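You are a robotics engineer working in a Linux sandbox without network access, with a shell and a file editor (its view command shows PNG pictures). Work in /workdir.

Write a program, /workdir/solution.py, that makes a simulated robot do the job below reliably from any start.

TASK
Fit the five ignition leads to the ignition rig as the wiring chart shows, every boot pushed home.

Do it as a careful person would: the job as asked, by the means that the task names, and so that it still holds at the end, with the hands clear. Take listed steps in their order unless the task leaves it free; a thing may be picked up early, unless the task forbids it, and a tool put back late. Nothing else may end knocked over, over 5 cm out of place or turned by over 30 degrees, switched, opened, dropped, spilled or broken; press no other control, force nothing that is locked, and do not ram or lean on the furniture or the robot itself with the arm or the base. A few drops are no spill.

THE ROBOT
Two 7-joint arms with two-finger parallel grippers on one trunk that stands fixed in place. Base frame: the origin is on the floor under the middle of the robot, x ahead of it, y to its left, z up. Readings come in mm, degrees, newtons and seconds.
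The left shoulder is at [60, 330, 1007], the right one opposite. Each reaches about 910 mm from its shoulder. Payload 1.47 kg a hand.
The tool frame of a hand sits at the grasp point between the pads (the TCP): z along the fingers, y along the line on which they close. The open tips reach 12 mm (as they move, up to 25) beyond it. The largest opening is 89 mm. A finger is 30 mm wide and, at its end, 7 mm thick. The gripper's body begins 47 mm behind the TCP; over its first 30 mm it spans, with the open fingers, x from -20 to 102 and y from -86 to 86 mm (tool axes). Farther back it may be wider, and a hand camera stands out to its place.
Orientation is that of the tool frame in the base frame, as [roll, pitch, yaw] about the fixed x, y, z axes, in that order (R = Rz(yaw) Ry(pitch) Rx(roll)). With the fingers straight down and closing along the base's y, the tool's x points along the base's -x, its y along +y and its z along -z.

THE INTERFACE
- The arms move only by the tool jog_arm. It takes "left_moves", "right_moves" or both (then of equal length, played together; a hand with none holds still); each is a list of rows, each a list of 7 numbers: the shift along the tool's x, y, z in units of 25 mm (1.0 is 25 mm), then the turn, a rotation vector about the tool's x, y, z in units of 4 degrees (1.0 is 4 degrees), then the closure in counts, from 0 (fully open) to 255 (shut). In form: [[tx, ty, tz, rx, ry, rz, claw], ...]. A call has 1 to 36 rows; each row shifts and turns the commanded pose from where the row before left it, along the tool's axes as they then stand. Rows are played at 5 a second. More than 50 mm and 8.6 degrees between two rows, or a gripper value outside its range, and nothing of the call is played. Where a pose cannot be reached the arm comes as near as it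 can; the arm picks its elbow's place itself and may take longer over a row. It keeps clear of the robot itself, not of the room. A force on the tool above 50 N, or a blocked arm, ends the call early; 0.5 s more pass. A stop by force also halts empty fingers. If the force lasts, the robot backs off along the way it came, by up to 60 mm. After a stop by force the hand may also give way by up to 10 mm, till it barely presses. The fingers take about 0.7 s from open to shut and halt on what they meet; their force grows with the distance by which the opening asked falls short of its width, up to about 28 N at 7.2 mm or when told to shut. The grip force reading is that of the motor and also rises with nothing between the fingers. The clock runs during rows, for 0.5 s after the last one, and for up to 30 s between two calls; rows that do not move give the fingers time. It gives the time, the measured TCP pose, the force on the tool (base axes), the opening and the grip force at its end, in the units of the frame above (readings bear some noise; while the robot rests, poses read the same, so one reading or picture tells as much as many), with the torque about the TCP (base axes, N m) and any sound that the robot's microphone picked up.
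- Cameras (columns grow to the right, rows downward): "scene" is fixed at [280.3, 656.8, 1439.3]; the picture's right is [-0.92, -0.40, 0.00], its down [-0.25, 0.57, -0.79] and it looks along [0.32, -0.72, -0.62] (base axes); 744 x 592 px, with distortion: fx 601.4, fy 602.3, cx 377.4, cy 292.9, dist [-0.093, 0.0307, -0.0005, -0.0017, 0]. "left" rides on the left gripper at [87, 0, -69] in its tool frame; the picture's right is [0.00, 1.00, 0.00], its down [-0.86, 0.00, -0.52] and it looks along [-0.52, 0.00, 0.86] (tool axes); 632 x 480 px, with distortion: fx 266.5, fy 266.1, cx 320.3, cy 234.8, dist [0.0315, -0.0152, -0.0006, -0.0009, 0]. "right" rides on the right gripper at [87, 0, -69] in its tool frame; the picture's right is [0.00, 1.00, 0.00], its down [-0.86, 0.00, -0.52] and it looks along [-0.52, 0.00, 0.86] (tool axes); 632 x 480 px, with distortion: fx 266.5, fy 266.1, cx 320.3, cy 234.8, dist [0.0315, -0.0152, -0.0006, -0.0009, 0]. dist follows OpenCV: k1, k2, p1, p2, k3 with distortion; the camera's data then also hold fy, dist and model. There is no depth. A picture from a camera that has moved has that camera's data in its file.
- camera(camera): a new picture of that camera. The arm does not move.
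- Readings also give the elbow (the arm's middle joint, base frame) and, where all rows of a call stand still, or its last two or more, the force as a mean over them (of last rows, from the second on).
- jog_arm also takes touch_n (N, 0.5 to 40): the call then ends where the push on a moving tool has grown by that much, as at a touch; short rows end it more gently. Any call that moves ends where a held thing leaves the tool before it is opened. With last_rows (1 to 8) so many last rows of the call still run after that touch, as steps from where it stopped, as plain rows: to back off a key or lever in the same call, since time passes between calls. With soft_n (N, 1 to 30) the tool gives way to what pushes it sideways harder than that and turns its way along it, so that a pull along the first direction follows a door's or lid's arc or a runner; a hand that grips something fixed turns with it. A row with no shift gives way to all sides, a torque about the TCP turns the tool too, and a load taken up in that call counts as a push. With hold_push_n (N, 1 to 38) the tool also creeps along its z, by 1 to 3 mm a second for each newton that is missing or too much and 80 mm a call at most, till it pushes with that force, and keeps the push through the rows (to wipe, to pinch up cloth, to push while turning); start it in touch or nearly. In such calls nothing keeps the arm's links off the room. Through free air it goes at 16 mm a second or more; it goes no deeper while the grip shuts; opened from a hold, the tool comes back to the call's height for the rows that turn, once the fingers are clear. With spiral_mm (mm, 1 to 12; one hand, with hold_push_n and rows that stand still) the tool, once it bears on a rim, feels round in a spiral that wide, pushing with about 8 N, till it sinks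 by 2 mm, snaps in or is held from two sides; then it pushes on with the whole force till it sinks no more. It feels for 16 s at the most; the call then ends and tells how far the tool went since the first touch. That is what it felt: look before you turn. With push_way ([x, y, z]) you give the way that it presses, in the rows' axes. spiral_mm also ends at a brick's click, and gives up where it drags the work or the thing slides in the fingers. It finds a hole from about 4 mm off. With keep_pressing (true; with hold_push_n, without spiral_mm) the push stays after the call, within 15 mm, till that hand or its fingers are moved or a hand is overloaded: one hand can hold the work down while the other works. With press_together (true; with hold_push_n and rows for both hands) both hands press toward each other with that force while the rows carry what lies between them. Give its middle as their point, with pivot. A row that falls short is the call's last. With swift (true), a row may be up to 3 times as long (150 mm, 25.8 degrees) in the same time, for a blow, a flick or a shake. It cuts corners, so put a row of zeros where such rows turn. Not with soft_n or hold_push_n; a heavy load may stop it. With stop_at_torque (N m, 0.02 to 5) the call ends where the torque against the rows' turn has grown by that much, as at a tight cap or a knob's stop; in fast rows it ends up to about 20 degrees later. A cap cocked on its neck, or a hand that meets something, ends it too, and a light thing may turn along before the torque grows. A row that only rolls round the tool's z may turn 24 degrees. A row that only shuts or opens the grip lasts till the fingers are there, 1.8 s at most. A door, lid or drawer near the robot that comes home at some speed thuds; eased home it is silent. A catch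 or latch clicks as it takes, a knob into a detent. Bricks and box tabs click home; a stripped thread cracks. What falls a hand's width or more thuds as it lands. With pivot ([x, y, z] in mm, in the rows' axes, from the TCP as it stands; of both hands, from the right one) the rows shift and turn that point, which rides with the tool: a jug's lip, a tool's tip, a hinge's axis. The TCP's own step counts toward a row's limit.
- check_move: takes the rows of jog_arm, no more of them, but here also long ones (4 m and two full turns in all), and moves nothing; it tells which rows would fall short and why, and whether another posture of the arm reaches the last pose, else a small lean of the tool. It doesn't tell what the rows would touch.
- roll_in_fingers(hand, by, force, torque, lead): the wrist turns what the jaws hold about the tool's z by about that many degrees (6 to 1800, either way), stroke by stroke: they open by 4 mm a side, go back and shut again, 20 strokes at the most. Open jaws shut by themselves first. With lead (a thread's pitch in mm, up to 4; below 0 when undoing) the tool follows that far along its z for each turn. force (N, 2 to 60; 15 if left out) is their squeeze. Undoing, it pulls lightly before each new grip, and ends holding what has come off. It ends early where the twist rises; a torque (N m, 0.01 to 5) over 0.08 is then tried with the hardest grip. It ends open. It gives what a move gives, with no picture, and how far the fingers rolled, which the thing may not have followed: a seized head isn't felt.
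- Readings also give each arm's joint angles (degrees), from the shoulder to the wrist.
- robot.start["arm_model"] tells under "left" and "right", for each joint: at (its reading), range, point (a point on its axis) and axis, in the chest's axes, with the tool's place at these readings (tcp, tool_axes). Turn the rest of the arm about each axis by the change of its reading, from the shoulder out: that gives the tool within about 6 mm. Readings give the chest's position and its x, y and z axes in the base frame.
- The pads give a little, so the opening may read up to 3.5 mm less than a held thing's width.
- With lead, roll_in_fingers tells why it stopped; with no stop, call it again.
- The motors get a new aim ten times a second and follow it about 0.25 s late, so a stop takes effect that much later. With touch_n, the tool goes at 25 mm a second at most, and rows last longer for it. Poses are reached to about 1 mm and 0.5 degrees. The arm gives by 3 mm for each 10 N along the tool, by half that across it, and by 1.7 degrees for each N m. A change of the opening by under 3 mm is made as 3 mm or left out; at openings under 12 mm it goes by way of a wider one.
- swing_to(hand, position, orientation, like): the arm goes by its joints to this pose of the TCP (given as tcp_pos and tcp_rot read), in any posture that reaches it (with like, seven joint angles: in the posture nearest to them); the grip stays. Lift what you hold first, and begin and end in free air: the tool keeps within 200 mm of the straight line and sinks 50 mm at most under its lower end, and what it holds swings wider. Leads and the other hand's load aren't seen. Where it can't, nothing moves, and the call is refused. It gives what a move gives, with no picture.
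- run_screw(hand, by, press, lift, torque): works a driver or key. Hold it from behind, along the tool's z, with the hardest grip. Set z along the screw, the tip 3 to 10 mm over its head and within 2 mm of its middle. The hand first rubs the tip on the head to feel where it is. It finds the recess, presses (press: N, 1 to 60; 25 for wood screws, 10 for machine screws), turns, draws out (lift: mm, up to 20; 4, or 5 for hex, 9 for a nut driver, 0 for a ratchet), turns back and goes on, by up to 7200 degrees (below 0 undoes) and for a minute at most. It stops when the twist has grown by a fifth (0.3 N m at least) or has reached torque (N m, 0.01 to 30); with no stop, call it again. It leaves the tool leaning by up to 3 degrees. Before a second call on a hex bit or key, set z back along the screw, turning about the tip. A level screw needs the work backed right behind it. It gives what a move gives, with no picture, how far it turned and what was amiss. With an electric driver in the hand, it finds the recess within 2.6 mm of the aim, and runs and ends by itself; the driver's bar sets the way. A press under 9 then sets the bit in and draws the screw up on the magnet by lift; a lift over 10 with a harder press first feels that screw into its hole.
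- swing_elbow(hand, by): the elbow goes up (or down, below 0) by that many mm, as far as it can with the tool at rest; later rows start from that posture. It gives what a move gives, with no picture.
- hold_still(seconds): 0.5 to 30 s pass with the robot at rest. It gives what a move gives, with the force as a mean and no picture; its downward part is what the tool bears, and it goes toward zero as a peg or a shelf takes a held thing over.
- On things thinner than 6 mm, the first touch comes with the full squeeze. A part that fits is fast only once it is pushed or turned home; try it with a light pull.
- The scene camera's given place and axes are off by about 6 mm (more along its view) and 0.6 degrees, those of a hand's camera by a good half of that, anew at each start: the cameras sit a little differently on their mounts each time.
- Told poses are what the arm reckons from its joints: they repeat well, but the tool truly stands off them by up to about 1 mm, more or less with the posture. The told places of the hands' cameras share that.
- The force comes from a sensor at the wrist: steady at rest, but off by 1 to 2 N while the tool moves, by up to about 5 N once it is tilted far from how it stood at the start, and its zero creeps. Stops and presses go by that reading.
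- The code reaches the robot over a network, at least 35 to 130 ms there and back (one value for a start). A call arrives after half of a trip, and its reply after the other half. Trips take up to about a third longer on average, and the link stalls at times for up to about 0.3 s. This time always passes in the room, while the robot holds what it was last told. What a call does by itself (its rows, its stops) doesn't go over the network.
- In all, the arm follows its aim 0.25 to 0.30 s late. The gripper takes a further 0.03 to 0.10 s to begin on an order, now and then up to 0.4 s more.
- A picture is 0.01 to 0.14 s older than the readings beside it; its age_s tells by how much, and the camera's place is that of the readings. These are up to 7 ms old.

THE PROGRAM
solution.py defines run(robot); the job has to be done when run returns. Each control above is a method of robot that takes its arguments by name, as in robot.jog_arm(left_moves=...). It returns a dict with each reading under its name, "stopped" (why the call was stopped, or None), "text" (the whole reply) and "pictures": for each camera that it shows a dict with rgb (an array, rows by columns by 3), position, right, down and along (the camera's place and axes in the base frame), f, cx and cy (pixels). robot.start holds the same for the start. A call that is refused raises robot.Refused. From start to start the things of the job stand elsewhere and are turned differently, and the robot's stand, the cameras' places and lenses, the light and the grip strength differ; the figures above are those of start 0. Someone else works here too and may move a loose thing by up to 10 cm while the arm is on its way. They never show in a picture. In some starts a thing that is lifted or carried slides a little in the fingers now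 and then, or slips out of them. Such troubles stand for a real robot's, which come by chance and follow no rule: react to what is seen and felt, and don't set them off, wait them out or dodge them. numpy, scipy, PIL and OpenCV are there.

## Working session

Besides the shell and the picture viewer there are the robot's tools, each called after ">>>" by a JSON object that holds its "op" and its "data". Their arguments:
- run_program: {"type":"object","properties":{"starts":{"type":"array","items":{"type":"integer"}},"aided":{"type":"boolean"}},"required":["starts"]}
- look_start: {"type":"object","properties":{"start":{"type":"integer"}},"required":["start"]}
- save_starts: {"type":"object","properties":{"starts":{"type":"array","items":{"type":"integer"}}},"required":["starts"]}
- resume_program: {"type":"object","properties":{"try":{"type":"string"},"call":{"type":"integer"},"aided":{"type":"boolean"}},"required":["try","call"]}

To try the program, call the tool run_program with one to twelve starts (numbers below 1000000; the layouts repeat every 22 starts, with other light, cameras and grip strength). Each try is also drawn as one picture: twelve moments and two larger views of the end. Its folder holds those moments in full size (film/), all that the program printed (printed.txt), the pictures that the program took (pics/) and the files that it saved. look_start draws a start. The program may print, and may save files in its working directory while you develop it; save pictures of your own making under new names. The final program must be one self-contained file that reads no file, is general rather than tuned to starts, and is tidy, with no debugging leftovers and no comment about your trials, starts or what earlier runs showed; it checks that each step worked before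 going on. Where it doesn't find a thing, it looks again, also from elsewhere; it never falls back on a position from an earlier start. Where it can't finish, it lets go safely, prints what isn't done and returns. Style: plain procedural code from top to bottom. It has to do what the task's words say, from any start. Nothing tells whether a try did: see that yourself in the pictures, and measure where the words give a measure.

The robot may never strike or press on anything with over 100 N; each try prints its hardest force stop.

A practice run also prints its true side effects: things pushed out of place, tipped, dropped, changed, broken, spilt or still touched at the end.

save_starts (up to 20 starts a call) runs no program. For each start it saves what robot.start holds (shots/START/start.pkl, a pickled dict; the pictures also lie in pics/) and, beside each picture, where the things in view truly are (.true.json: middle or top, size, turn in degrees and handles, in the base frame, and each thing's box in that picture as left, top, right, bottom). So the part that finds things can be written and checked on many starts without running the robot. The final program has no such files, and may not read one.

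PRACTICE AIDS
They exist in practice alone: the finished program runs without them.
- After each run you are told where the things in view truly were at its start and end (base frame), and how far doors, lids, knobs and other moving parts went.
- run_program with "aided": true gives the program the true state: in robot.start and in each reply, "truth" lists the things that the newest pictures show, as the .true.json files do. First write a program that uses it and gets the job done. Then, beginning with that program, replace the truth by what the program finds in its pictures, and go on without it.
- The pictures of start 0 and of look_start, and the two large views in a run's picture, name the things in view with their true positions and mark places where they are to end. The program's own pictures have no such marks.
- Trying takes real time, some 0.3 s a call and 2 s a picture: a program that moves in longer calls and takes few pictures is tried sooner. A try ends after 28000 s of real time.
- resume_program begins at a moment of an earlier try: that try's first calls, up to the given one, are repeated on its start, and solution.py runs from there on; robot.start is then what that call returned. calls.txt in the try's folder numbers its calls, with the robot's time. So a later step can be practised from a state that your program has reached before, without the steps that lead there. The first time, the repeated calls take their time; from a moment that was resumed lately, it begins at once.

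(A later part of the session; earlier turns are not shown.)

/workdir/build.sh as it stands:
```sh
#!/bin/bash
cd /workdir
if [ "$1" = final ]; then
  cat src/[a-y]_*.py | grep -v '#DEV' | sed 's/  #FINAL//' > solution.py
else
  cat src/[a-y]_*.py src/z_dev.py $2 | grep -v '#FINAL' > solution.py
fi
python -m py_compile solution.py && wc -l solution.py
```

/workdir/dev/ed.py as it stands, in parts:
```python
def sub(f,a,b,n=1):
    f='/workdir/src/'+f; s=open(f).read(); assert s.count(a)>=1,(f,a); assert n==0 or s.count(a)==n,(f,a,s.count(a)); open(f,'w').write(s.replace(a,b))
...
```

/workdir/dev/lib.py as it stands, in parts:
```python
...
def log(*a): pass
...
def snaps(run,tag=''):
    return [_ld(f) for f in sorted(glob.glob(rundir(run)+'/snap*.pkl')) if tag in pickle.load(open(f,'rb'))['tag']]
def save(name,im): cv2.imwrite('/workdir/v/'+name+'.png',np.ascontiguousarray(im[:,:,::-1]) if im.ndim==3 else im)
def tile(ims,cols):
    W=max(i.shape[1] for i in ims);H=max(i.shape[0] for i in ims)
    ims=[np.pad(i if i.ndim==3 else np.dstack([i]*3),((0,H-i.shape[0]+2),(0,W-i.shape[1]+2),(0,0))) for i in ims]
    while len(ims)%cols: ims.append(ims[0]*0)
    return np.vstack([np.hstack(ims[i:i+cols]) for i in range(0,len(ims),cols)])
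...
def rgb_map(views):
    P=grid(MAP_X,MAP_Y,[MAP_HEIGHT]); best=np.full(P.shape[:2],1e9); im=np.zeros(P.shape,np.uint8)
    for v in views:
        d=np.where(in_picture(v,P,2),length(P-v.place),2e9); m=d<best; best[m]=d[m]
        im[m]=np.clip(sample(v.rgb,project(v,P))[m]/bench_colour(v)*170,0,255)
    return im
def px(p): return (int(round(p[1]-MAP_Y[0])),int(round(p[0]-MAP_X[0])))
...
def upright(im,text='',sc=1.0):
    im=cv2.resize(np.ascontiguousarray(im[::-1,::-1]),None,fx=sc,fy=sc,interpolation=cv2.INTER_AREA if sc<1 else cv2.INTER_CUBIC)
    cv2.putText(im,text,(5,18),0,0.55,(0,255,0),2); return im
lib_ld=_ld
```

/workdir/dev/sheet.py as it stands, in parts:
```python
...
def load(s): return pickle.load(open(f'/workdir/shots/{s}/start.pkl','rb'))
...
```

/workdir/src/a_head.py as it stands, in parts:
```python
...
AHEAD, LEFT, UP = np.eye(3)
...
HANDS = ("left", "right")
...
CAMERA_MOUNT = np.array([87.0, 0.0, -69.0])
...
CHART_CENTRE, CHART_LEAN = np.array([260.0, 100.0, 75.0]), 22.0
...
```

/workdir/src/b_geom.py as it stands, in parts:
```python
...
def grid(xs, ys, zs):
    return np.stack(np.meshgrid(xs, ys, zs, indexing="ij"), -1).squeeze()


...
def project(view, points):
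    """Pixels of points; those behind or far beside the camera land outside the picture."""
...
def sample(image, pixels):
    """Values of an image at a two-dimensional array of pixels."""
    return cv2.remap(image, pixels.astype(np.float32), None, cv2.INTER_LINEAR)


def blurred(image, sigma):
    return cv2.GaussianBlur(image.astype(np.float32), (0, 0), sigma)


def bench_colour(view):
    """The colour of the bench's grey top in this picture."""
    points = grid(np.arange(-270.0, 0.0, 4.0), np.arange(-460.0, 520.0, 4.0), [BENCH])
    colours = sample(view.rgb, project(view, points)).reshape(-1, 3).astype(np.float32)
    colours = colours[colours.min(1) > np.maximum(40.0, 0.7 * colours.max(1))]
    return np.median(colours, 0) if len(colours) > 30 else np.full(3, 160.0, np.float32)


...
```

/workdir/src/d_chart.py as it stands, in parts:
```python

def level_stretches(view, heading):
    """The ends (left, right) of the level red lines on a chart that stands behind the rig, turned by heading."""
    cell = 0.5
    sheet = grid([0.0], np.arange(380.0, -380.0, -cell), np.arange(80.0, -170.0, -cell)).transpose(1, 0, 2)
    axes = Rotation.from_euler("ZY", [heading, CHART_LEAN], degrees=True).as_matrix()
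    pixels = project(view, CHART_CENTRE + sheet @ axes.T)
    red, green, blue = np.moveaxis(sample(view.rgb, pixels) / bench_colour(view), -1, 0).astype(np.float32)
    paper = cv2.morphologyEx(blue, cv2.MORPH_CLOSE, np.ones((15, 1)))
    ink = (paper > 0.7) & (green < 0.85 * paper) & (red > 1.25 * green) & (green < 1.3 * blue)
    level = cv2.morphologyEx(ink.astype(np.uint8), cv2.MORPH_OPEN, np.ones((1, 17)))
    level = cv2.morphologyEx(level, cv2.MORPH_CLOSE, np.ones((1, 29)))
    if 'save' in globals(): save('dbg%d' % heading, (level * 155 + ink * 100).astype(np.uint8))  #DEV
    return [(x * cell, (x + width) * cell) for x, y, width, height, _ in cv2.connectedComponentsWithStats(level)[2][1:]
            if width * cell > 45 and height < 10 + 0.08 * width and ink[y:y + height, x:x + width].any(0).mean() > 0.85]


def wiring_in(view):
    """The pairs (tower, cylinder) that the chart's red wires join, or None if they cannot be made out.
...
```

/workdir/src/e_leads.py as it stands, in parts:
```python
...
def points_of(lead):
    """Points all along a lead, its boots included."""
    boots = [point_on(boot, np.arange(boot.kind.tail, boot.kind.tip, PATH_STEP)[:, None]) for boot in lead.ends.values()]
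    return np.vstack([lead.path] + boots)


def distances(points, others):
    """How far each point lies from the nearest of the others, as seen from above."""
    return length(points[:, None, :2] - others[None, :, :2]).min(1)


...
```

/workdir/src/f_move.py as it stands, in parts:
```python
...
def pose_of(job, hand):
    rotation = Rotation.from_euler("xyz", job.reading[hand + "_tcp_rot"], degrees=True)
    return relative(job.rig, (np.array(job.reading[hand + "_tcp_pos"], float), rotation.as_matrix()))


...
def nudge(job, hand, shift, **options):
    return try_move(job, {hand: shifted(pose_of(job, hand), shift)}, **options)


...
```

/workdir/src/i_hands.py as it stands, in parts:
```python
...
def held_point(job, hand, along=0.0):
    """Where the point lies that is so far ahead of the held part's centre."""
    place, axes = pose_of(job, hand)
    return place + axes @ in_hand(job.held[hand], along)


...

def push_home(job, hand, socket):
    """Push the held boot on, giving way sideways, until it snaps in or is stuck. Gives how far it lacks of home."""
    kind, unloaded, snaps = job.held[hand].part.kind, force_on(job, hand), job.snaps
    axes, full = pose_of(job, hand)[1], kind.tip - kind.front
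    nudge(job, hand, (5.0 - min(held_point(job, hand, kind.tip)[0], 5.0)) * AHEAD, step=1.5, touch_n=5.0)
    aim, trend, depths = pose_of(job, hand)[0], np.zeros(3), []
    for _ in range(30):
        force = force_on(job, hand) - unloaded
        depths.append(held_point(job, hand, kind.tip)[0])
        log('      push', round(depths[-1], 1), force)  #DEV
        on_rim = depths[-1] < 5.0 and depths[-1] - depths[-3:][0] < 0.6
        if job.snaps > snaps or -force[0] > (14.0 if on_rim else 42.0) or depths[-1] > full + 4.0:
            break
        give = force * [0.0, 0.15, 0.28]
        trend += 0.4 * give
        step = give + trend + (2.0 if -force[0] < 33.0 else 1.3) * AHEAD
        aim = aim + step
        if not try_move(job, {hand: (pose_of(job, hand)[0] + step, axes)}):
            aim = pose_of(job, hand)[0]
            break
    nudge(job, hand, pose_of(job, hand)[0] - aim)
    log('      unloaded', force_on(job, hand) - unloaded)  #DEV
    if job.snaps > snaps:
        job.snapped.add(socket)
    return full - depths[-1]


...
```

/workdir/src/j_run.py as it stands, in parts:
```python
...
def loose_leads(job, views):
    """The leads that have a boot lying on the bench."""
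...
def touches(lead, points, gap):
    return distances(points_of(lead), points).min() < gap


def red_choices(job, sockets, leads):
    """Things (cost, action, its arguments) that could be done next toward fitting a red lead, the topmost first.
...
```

```bash
cd /workdir/dev && python - <<'E'
from ed import *
sub('i_hands.py','''def push_home(job, hand, socket):''','''def feel_for_socket(job, hand):
    """Move the held boot on until it touches. An early touch shows that it has slid along the camera's line of sight."""
    grasp = job.held[hand]
    nudge(job, hand, max(5.0 - held_point(job, hand, grasp.part.kind.tip)[0], 0.0) * AHEAD, step=1.5, touch_n=5.0)
    early, sight = -held_point(job, hand, grasp.part.kind.tip)[0], grasp.offset - CAMERA_MOUNT
    if early > 1.0:
        log('   EARLY', early)  #DEV
        slide = early * sight / (pose_of(job, hand)[1] @ sight)[0]
        grasp.offset, grasp.first_point = grasp.offset + slide, grasp.first_point + slide


def push_home(job, hand, socket):''')
sub('i_hands.py','''    nudge(job, hand, (5.0 - min(held_point(job, hand, kind.tip)[0], 5.0)) * AHEAD, step=1.5, touch_n=5.0)
''','''    feel_for_socket(job, hand)
''')
E
cd .. && ./build.sh dev && cat > dev/t51.py <<'E'
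# compare offline planner decisions with the logged ones
from lib import *
import re
def mkjob(ss): return SimpleNamespace(rig=ss[0]['rig'],seated=set(ss[0]['seated']),failures=[],shifts=0,setbacks=0,held={},sockets={},chance=np.random.default_rng(0))
order=[('4','C'),('3','B'),('2','D'),('1','A')]
ims=[]
for run in sys.argv[1:]:
  for d in sorted(glob.glob('/workdir/runs/'+run)):
    fs=[f for f in sorted(glob.glob(d+'/snap*.pkl')) if 'survey' in pickle.load(open(f,'rb'))['tag']]
    for k in range(min(len(fs)//4,int(os.environ.get('N',1)))):
        ss=[lib_ld(f) for f in fs[4*k:4*k+4]]
        job=mkjob(ss); vs=[s['view'] for s in ss]
        nxt=[o for o in order if o[0] not in job.seated]
        if not nxt: break
        leads=loose_leads(job,vs)
        cs=sorted(red_choices(job,dict(zip(HANDS,nxt[0])),leads),key=lambda c:c[0])
        if not cs: continue
        c=cs[0]
        im=rgb_map(vs)
        if c[1] is fit_red: p=c[3]['left'].part.centre; q=c[3]['right'].part.centre
        elif c[1] is hoist: p=q=c[2].part.centre
        else: p,q=c[2].grasp.part.centre,c[2].place
        own=min(leads,key=lambda l:distances(p[None],points_of(l))[0])
        cv2.circle(im,px(p),14,(0,255,0),3)
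        if c[1] is shift_lead: cv2.arrowedLine(im,px(p),px(q),(0,255,0),3,tipLength=0.1)
        print(os.path.basename(d),k,c[1].__name__,round(c[0],1),own.colour,round(own.buried,1),flush=True)
        if c[1] is hoist or own.buried>0.5 or os.environ.get('ALL'):
            ims.append(upright(im,'%s %d %s bur %.1f'%(os.path.basename(d),k,c[1].__name__,own.buried),0.55))
save('m1',tile(ims,3))
E
cd dev && python t51.py '015_*' '016_*' '017_*' '018_*' '020_*' '028_*' 2>&1 | tail -50
```

```text
1559 solution.py
016_start66 0 shift_lead 0.1 blue 0.0
016_start67 0 shift_lead 0.7 blue 0.0
016_start68 0 shift_lead 1.1 red 0.0
016_start69 0 fit_red 0.8 red 0.0
016_start70 0 shift_lead 1.5 red 0.0
016_start71 0 shift_lead 4.1 red 0.7
016_start72 0 shift_lead 2.0 red 0.0
016_start73 0 fit_red 0.4 red 0.0
016_start74 0 shift_lead 0.5 blue 0.0
016_start75 0 fit_red 0.8 red 0.0
016_start76 0 shift_lead 0.3 blue 0.0
016_start77 0 fit_red 1.1 red 0.0
017_start78 0 fit_red 0.4 red 0.0
017_start83 0 hoist -4.0 red 0.0
018_start105 0 hoist -4.0 red 0.0
018_start79 0 fit_red 0.3 red 0.0
018_start80 0 shift_lead 2.6 red 2.0
018_start81 0 fit_red 2.3 red 0.0
020_start106 0 fit_red 1.5 red 0.0
020_start85 0 fit_red 1.1 red 0.0
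020_start86 0 shift_lead 1.6 red 0.0
020_start87 0 fit_red 0.7 red 0.0
020_start93 0 shift_lead 4.1 red 0.9
020_start94 0 shift_lead 2.0 red 0.0
028_start110 0 shift_lead 0.1 blue 0.0
028_start111 0 shift_lead 0.7 blue 0.0
028_start112 0 shift_lead 1.1 red 0.0
028_start113 0 fit_red 0.8 red 0.0
028_start114 0 shift_lead 1.4 blue 0.3
028_start115 0 hoist 3.6 red 0.4
```

View /workdir/v/m1.png

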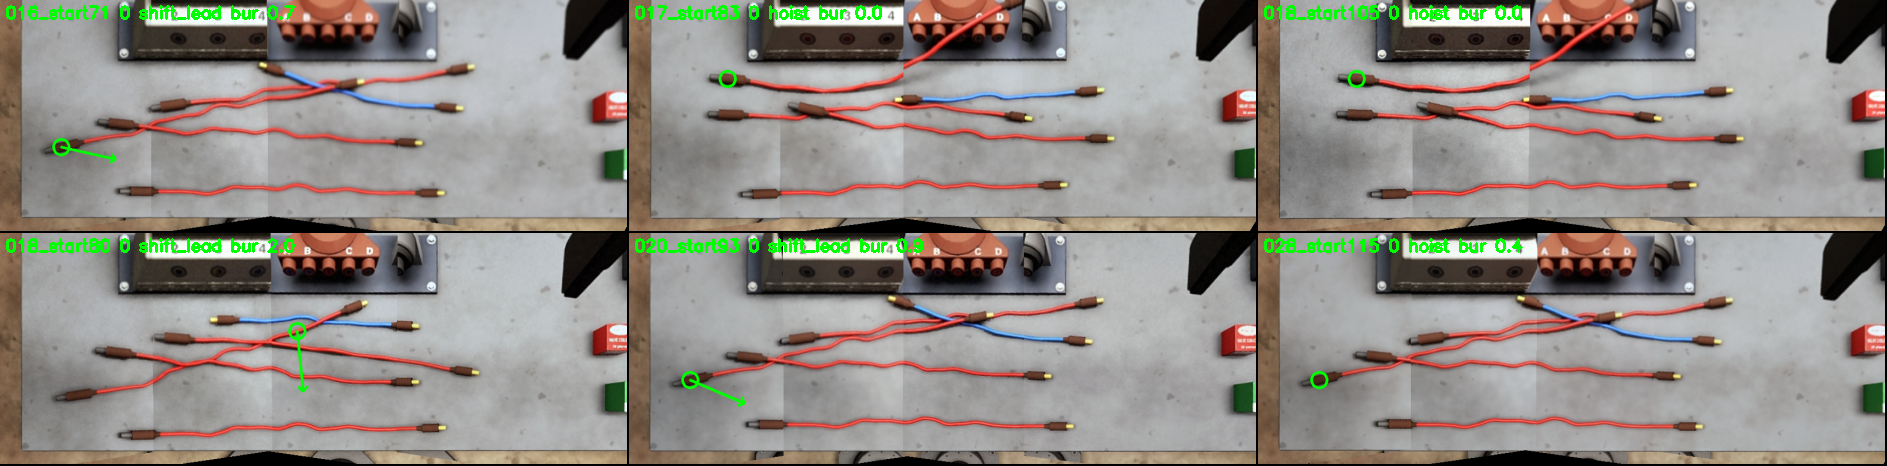

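>>> {"op": "run_program", "data": {"starts": [137,116,117,118,119,120]}}

```text
start 137: the program ran to its end; ended at 897 s after 511 calls; force stops 0; side effects: none; picture: runs/031_start137/film.png
truly, at the start (base frame, mm): plug lead middle [333.0, 61.0, 744.0]; long boot middle [331.0, 335.0, 748.0], turned 0.0 degrees; short boot middle [328.0, -202.0, 747.0], turned 0.0 degrees; plug lead middle [474.0, 204.0, 745.0]; long boot middle [411.0, 471.0, 748.0], turned 13.0 degrees; short boot middle [523.0, -55.0, 754.0], turned 10.0 degrees; plug lead middle [522.0, 5.0, 744.0]; long boot middle [486.0, 277.0, 748.0], turned 8.0 degrees; short boot middle [554.0, -256.0, 747.0], turned 9.0 degrees; plug lead middle [436.0, 101.0, 744.0]; long boot middle [454.0, 374.0, 749.0], turned -10.0 degrees; short boot middle [420.0, -162.0, 747.0], turned -3.0 degrees; coil lead middle [507.0, -70.0, 747.0]; short boot middle [554.0, 92.0, 748.0], turned 169.0 degrees; short boot middle [483.0, -236.0, 747.0], turned -5.0 degrees
truly, at the end (base frame, mm): plug lead middle [428.0, 174.0, 778.0]; long boot middle [557.0, 310.0, 798.0], turned -88.0 degrees; short boot middle [560.0, 45.0, 798.0], turned 93.0 degrees; plug lead middle [423.0, 93.0, 767.0]; long boot middle [556.0, 190.0, 798.0], turned -88.0 degrees; short boot middle [560.0, 15.0, 798.0], turned 89.0 degrees; plug lead middle [439.0, 86.0, 780.0]; long boot middle [556.0, 250.0, 798.0], turned -90.0 degrees; short boot middle [559.0, -75.0, 798.0], turned 91.0 degrees; plug lead middle [421.0, 47.0, 769.0]; long boot middle [556.0, 130.0, 798.0], turned 88.0 degrees; short boot middle [560.0, -45.0, 798.0], turned 92.0 degrees; coil lead middle [471.0, -85.0, 793.0];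 short boot middle [560.0, -15.0, 798.0], turned 89.0 degrees; short boot middle [560.0, -155.0, 798.0], turned 90.0 degrees; box of valve collets middle [480.0, -520.0, 756.0], turned -90.0 degrees
Trying again, as the lead slipped out of the right hand.
All five leads are fitted.

start 116: the program ran to its end; ended at 879 s after 511 calls; force stops 0; side effects: none; picture: runs/031_start116/film.png
truly, at the start (base frame, mm): plug lead middle [488.0, -86.0, 744.0]; long boot middle [554.0, 181.0, 750.0], turned 175.0 degrees; short boot middle [430.0, -343.0, 750.0], turned -177.0 degrees; plug lead middle [407.0, 33.0, 744.0]; long boot middle [392.0, 307.0, 748.0], turned 3.0 degrees; short boot middle [416.0, -230.0, 747.0], turned 3.0 degrees; plug lead middle [465.0, -1.0, 744.0]; long boot middle [465.0, 273.0, 748.0], turned -1.0 degrees; short boot middle [445.0, -263.0, 754.0], turned 7.0 degrees; plug lead middle [464.0, -15.0, 748.0]; long boot middle [485.0, 257.0, 748.0], turned 171.0 degrees; short boot middle [487.0, -276.0, 747.0], turned -173.0 degrees; coil lead middle [586.0, -110.0, 744.0]; short boot middle [583.0, 58.0, 747.0], turned 1.0 degrees; short boot middle [587.0, -279.0, 747.0], turned 1.0 degrees
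truly, at the end (base frame, mm): plug lead middle [492.0, -9.0, 774.0]; long boot middle [607.0, 150.0, 798.0], turned 92.0 degrees; short boot middle [610.0, -175.0, 798.0], turned -89.0 degrees; plug lead middle [471.0, 20.0, 775.0]; long boot middle [607.0, 90.0, 798.0], turned -90.0 degrees; short boot middle [610.0, -85.0, 798.0], turned 90.0 degrees; plug lead middle [479.0, -21.0, 773.0]; long boot middle [606.0, 30.0, 798.0], turned -90.0 degrees; short boot middle [610.0, -145.0, 798.0], turned 92.0 degrees; plug lead middle [488.0, 52.0, 775.0]; long boot middle [607.0, 210.0, 798.0], turned 93.0 degrees; short boot middle [610.0, -55.0, 797.0], turned -85.0 degrees; coil lead middle [520.0, -185.0, 795.0]; short boot middle [610.0, -115.0, 798.0], turned -90.0 degrees; short boot middle [610.0, -255.0, 798.0], turned -91.0 degrees; box of valve collets middle [530.0, -620.0, 756.0], turned -90.0 degrees
Trying again, as two boots turned out not to belong to one lead.
All five leads are fitted.

start 117: the program ran to its end; ended at 706 s after 434 calls; force stops 0; side effects: none; picture: runs/031_start117/film.png
truly, at the start (base frame, mm): plug lead middle [326.0, 87.0, 744.0]; long boot middle [321.0, 361.0, 748.0], turned 0.0 degrees; short boot middle [325.0, -176.0, 747.0], turned 0.0 degrees; plug lead middle [375.0, 71.0, 744.0]; long boot middle [370.0, 345.0, 748.0], turned 0.0 degrees; short boot middle [374.0, -192.0, 747.0], turned 0.0 degrees; plug lead middle [463.0, -8.0, 744.0]; long boot middle [476.0, 266.0, 748.0], turned -3.0 degrees; short boot middle [445.0, -271.0, 747.0], turned -3.0 degrees; plug lead middle [534.0, 31.0, 744.0]; long boot middle [521.0, 305.0, 748.0], turned 2.0 degrees; short boot middle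 [541.0, -232.0, 747.0], turned 2.0 degrees; coil lead middle [508.0, -61.0, 744.0]; short boot middle [518.0, 108.0, 747.0], turned -4.0 degrees; short boot middle [494.0, -229.0, 747.0], turned -4.0 degrees; wiring chart middle [825.0, -24.0, 873.0], turned -88.0 degrees
truly, at the end (base frame, mm): plug lead middle [427.0, 174.0, 779.0]; long boot middle [557.0, 310.0, 798.0], turned -87.0 degrees; short boot middle [559.0, 45.0, 798.0], turned 93.0 degrees; plug lead middle [440.0, 86.0, 782.0]; long boot middle [557.0, 250.0, 798.0], turned -88.0 degrees; short boot middle [560.0, -75.0, 798.0], turned 91.0 degrees; plug lead middle [420.0, 99.0, 771.0]; long boot middle [557.0, 190.0, 798.0], turned -88.0 degrees; short boot middle [560.0, 15.0, 798.0], turned 90.0 degrees; plug lead middle [421.0, 39.0, 769.0]; long boot middle [557.0, 130.0, 798.0], turned -87.0 degrees; short boot middle [560.0, -45.0, 798.0], turned 94.0 degrees; coil lead middle [469.0, -84.0, 797.0]; short boot middle [559.0, -15.0, 798.0], turned -91.0 degrees; short boot middle [560.0, -155.0, 798.0], turned -89.0 degrees; box of valve collets middle [480.0, -520.0, 756.0], turned -90.0 degrees
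All five leads are fitted.

start 118: the program ran to its end; ended at 673 s after 415 calls; force stops 0; side effects: none; picture: runs/031_start118/film.png
truly, at the start (base frame, mm): plug lead middle [462.0, 93.0, 745.0]; long boot middle [468.0, 365.0, 748.0], turned -4.0 degrees; short boot middle [433.0, -166.0, 748.0], turned -15.0 degrees; plug lead middle [462.0, 3.0, 749.0]; long boot middle [449.0, 276.0, 754.0], turned -167.0 degrees; short boot middle [463.0, -260.0, 747.0], turned 2.0 degrees; plug lead middle [515.0, 0.0, 744.0]; long boot middle [515.0, 273.0, 748.0], turned -1.0 degrees; short boot middle [510.0, -264.0, 747.0], turned -1.0 degrees; plug lead middle [561.0, 102.0, 744.0]; long boot middle [556.0, 375.0, 748.0], turned 0.0 degrees; short boot middle [560.0, -162.0, 747.0], turned 0.0 degrees; coil lead middle [608.0, -43.0, 744.0]; short boot middle [582.0, 124.0, 747.0], turned 8.0 degrees; short boot middle [631.0, -210.0, 747.0], turned 8.0 degrees
truly, at the end (base frame, mm): plug lead middle [537.0, -14.0, 781.0]; long boot middle [656.0, 150.0, 798.0], turned -90.0 degrees; short boot middle [660.0, -175.0, 798.0], turned -92.0 degrees; plug lead middle [519.0, -3.0, 776.0]; long boot middle [657.0, 90.0, 798.0], turned 89.0 degrees; short boot middle [659.0, -85.0, 798.0], turned 88.0 degrees; plug lead middle [528.0, 74.0, 779.0]; long boot middle [657.0, 210.0, 798.0], turned -88.0 degrees; short boot middle [660.0, -55.0, 798.0], turned 92.0 degrees; plug lead middle [522.0, -53.0, 768.0]; long boot middle [657.0, 30.0, 798.0], turned -89.0 degrees; short boot middle [659.0, -146.0, 798.0], turned 95.0 degrees; coil lead middle [571.0, -186.0, 790.0]; short boot middle [660.0, -115.0, 798.0], turned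 -89.0 degrees; short boot middle [660.0, -255.0, 798.0], turned 91.0 degrees; box of valve collets middle [580.0, -620.0, 756.0], turned -90.0 degrees
All five leads are fitted.

start 119: the program ran to its end; ended at 790 s after 481 calls; force stops 0; side effects: none; picture: runs/031_start119/film.png
truly, at the start (base frame, mm): plug lead middle [374.0, 72.0, 744.0]; long boot middle [382.0, 346.0, 748.0], turned -2.0 degrees; short boot middle [361.0, -192.0, 747.0], turned -2.0 degrees; plug lead middle [416.0, 49.0, 744.0]; long boot middle [424.0, 323.0, 748.0], turned -2.0 degrees; short boot middle [402.0, -214.0, 747.0], turned -2.0 degrees; plug lead middle [468.0, 140.0, 744.0]; long boot middle [480.0, 414.0, 748.0], turned -3.0 degrees; short boot middle [450.0, -123.0, 747.0], turned -3.0 degrees; plug lead middle [538.0, -64.0, 748.0]; long boot middle [505.0, 208.0, 748.0], turned 8.0 degrees; short boot middle [546.0, -327.0, 749.0], turned -179.0 degrees; coil lead middle [549.0, -5.0, 745.0]; short boot middle [577.0, 160.0, 747.0], turned -8.0 degrees; short boot middle [494.0, -164.0, 748.0], turned 156.0 degrees
truly, at the end (base frame, mm): plug lead middle [477.0, 123.0, 781.0]; long boot middle [607.0, 260.0, 798.0], turned -87.0 degrees; short boot middle [610.0, -5.0, 798.0], turned 94.0 degrees; plug lead middle [469.0, 50.0, 772.0]; long boot middle [607.0, 140.0, 798.0], turned -88.0 degrees; short boot middle [610.0, -35.0, 798.0], turned 90.0 degrees; plug lead middle [490.0, 36.0, 783.0]; long boot middle [606.0, 200.0, 798.0], turned -88.0 degrees; short boot middle [610.0, -125.0, 798.0], turned 91.0 degrees; plug lead middle [471.0, -7.0, 770.0]; long boot middle [606.0, 80.0, 798.0], turned -93.0 degrees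; short boot middle [610.0, -95.0, 798.0], turned -88.0 degrees; coil lead middle [520.0, -135.0, 794.0]; short boot middle [610.0, -65.0, 798.0], turned -90.0 degrees; short boot middle [610.0, -205.0, 798.0], turned -90.0 degrees; box of valve collets middle [530.0, -570.0, 756.0], turned -90.0 degrees
All five leads are fitted.

start 120: the program ran to its end; ended at 65 s after 42 calls; force stops 0; side effects: none; picture: runs/031_start120/film.png
truly, at the start (base frame, mm): plug lead middle [421.0, 149.0, 744.0]; long boot middle [417.0, 423.0, 748.0], turned 0.0 degrees; short boot middle [418.0, -115.0, 747.0], turned 0.0 degrees; plug lead middle [503.0, 2.0, 744.0]; long boot middle [477.0, 275.0, 748.0], turned 5.0 degrees; short boot middle [540.0, -260.0, 747.0], turned 10.0 degrees; plug lead middle [558.0, 66.0, 746.0]; long boot middle [603.0, 329.0, 748.0], turned 0.0 degrees; short boot middle [420.0, -149.0, 748.0], turned -55.0 degrees; plug lead middle [583.0, -14.0, 746.0]; long boot middle [538.0, 256.0, 748.0], turned 7.0 degrees; short boot middle [626.0, -274.0, 747.0], turned 10.0 degrees; coil lead middle [617.0, 18.0, 748.0]; short boot middle [640.0, 185.0, 747.0], turned 178.0 degrees; short boot middle [574.0, -144.0, 748.0], turned -20.0 degrees
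truly, at the end (base frame, mm): plug lead middle [421.0, 149.0, 744.0]; long boot middle [417.0, 423.0, 748.0], turned 0.0 degrees; short boot middle [418.0, -115.0, 747.0], turned 0.0 degrees; plug lead middle [503.0, 2.0, 744.0]; long boot middle [477.0, 275.0, 748.0], turned 5.0 degrees; short boot middle [540.0, -260.0, 747.0], turned 10.0 degrees; plug lead middle [558.0, 66.0, 746.0]; long boot middle [603.0, 329.0, 748.0], turned 0.0 degrees; short boot middle [420.0, -149.0, 748.0], turned -55.0 degrees; plug lead middle [583.0, -14.0, 746.0]; long boot middle [538.0, 256.0, 748.0], turned 7.0 degrees; short boot middle [626.0, -274.0, 747.0], turned 10.0 degrees; coil lead middle [617.0, 18.0, 748.0]; short boot middle [640.0, 185.0, 747.0], turned 178.0 degrees; short boot middle [574.0, -144.0, 748.0], turned -20.0 degrees; box of valve collets middle [580.0, -520.0, 756.0], turned -90.0 degrees
Giving up: the wiring chart could not be read.
Not done: no boot is surely home in 1, 2, 3, 4, A, B, middle, C, D, coil.
```

```bash
cd /workdir; grep chart runs/031_start120/log.txt | cut -c1-150; for f in runs/0[123]*/log.txt; do echo -n "$(grep -c "pic.*read_chart" $f) "; done; echo; cd dev && cat > t52.py <<'E'
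from lib import *
import lib
del lib.save
def sheet_of(view,heading=0.0,cell=0.5):
    sheet = grid([0.0], np.arange(380.0, -380.0, -cell), np.arange(80.0, -170.0, -cell)).transpose(1, 0, 2)
    axes = Rotation.from_euler("ZY", [heading, CHART_LEAN], degrees=True).as_matrix()
    return sample(view.rgb, project(view, CHART_CENTRE + sheet @ axes.T))
if __name__=='__main__':
  ims=[]
  for s in snaps('031_start120','read_chart')[:3]:
    v=s['view']; im=sheet_of(v)
    print(bench_colour(v), np.round(level_stretches(v,0.0)).tolist())
    red, green, blue = np.moveaxis(im / bench_colour(v), -1, 0).astype(np.float32)
    paper = cv2.morphologyEx(blue, cv2.MORPH_CLOSE, np.ones((15, 1)))
    ink = (paper > 0.7) & (green < 0.85 * paper) & (red > 1.25 * green) & (green < 1.3 * blue)
    ims+=[im[:,300:1200],(ink*255).astype(np.uint8)[:,300:1200]]
  save('m1',tile(ims,2))
E
python t52.py
```

```text
  #30 49.0 read_chart R [ 40.5 110.  200.2] [ 0.2 44.8  0.1] F [-0.6 -0.   0.4] w 88.8 J [  35   40    4   70  -46   41 -114]  
  #31 pic 13 right ['read_chart', 'fit_leads']
  #32 51.5 read_chart R [  9.8  20.  199. ] [-0.4 49.8  0.1] F [-0.5  0.3  0.5] w 88.8 J [  34   23   -2   98  -60   27 -100]  
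  #33 pic 14 right ['read_chart', 'fit_leads']
  #34 54.2 read_chart R [  9.4 160.3 221. ] [ 0.1 45.2 -0.2] F [-0.4 -0.2  0.4] w 88.8 J [  41   42    6   63  -47   49 -112]  
  #35 pic 15 right ['read_chart', 'fit_leads']
  #36 56.7 read_chart R [-40.6  79.2 178.9] [ 0.2 54.9  0.1] F [-0.5  0.1  0.3] w 88.8 J [ 45  23  -6 101 -74  31 -81]  
  #37 pic 16 right ['read_chart', 'fit_leads']
chart 7.0 51.1 ['A2', '41', 'C3', 'DB']
chart -7.0 54.2 ['A2', '41', 'C3', 'DB']
chart 14.0 43.7 ['A2', '41', 'C3', 'DB']
  #38 59.2 read_chart R [ 60.6  60.4 230.4] [-0.3 35.2 -0.2] F [-0.2  0.1  0.3] w 88.8 J [  28   41   10   61  -33   52 -132]  
  #39 pic 17 right ['read_chart', 'fit_leads']
chart 7.0 87.3 ['C2', '31', 'BA', 'D4']
0 0 0 0 0 0 0 0 0 0 0 0 0 0 0 0 0 0 0 0 0 0 0 1 1 1 1 1 1 0 1 1 1 3 3 1 1 2 1 1 1 1 3 1 1 1 1 1 1 1 1 1 1 1 1 1 0 0 0 1 1 1 1 1 1 0 0 1 1 2 1 1 1 0 0 1 1 1 1 5 1 
[160. 160. 160.] [[191.0, 324.0], [95.0, 300.0], [95.0, 300.0], [236.0, 370.0], [236.0, 370.0], [138.0, 394.0], [138.0, 394.0]]
[160. 160. 160.] [[184.0, 316.0], [184.0, 316.0], [88.0, 292.0], [88.0, 292.0], [228.0, 361.0], [228.0, 361.0], [130.0, 384.0], [130.0, 384.0]]
[160. 160. 160.] [[197.0, 328.0], [197.0, 328.0], [103.0, 306.0], [103.0, 306.0], [242.0, 376.0], [242.0, 376.0], [147.0, 400.0], [147.0, 400.0]]
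```

View /workdir/v/m1.png

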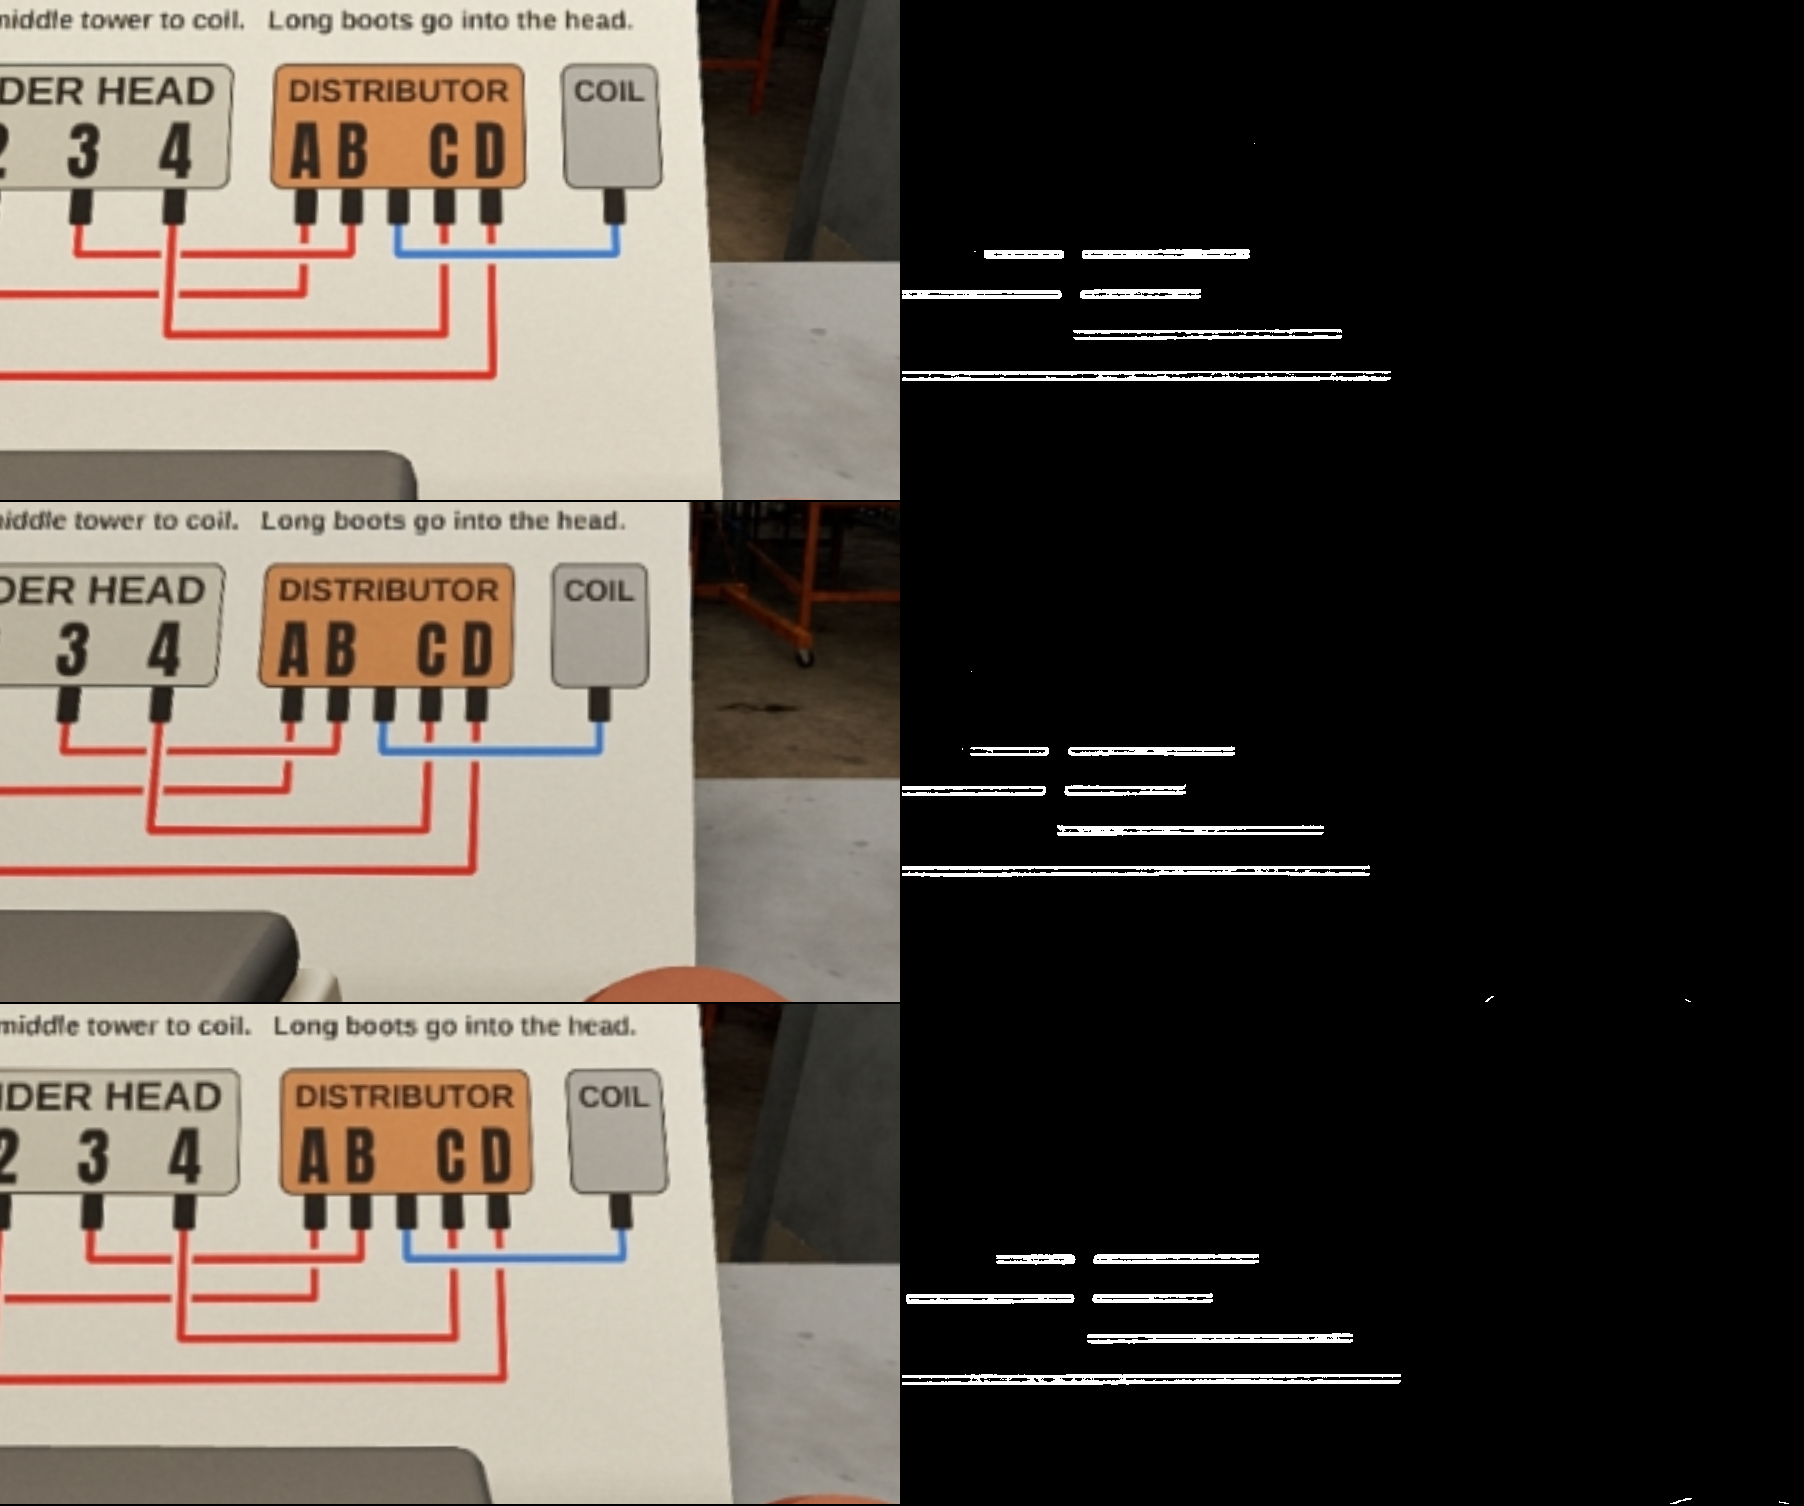

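```bash
cd /workdir/dev && python - <<'E'
from ed import *
sub('c_rig.py' if 'def level_stretches' in open('/workdir/src/c_rig.py').read() else 'd_chart.py','''    pixels = project(view, CHART_CENTRE + sheet @ axes.T)
    red, green, blue = np.moveaxis(sample(view.rgb, pixels) / bench_colour(view), -1, 0).astype(np.float32)
    paper = cv2.morphologyEx(blue, cv2.MORPH_CLOSE, np.ones((15, 1)))
    ink = (paper > 0.7) & (green < 0.85 * paper) & (red > 1.25 * green) & (green < 1.3 * blue)
''','''    colours = blurred(sample(view.rgb, project(view, CHART_CENTRE + sheet @ axes.T)), 1.0) + 1.0
    paper = cv2.morphologyEx(colours, cv2.MORPH_CLOSE, np.ones((21, 1)))
    red, green, _ = np.moveaxis(colours / paper, -1, 0)
    ink = (paper[..., 2] > 0.65 * np.percentile(paper[..., 2], 85)) & (green < 0.8) & (red > 1.25 * green)
''')
E
cat > t53.py <<'E'
from lib import *
import lib
del lib.save
rng=np.random.default_rng(1)
def spoil(rgb,k):
    if k==0: return rgb
    im=rgb.astype(np.float32)*np.exp(rng.uniform(-0.13,0.13,3))*np.exp(rng.uniform(-0.45,0.3))
    im=cv2.GaussianBlur(im,(0,0),rng.uniform(0.2,1.0))+rng.normal(0,rng.uniform(0,4),im.shape)
    return np.clip(im,0,255).astype(np.uint8)
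if __name__=='__main__':
  res=Counter()
  for d in sorted(glob.glob('/workdir/runs/0*')):
    if not os.path.exists(d+'/log.txt'): continue
    for l in open(d+'/log.txt'):
        if ' pic ' in l and 'read_chart' in l:
            s=lib_ld(d+'/snap%03d.pkl'%int(l.split(' pic ')[1].split()[0])); v=s['view']; rgb=v.rgb
            for k in range(4):
                v.rgb=spoil(rgb,k); w=wiring_in(v); r=''.join(a+b for a,b in w) if w else None
                res[k>0,r]+=1
                if r!='A1B3C4D2': print(d,l.strip(),k,r,np.round(level_stretches(v,0.)).tolist())
  print(res)
E
python t53.py
```

```text
/workdir/runs/019_start82 #43 pic 19 right ['read_chart', 'fit_leads'] 2 None [[323.0, 402.0], [188.0, 378.0], [315.0, 448.0], [226.0, 472.0]]
/workdir/runs/025_start91 #33 pic 14 right ['read_chart', 'fit_leads'] 3 None [[318.0, 400.0], [172.0, 376.0], [312.0, 447.0], [216.0, 471.0]]
/workdir/runs/031_start120 #37 pic 16 right ['read_chart', 'fit_leads'] 0 None [[191.0, 322.0], [97.0, 298.0], [236.0, 368.0], [340.0, 391.0]]
/workdir/runs/031_start120 #37 pic 16 right ['read_chart', 'fit_leads'] 1 None [[192.0, 322.0], [97.0, 298.0], [236.0, 368.0], [340.0, 391.0]]
/workdir/runs/031_start120 #37 pic 16 right ['read_chart', 'fit_leads'] 2 None [[192.0, 322.0], [97.0, 298.0], [236.0, 368.0], [340.0, 391.0]]
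/workdir/runs/031_start120 #37 pic 16 right ['read_chart', 'fit_leads'] 3 None [[192.0, 322.0], [97.0, 298.0], [236.0, 368.0], [340.0, 391.0]]
Counter({(True, 'A1B3C4D2'): 181, (False, 'A1B3C4D2'): 61, (True, None): 5, (False, None): 1})
```

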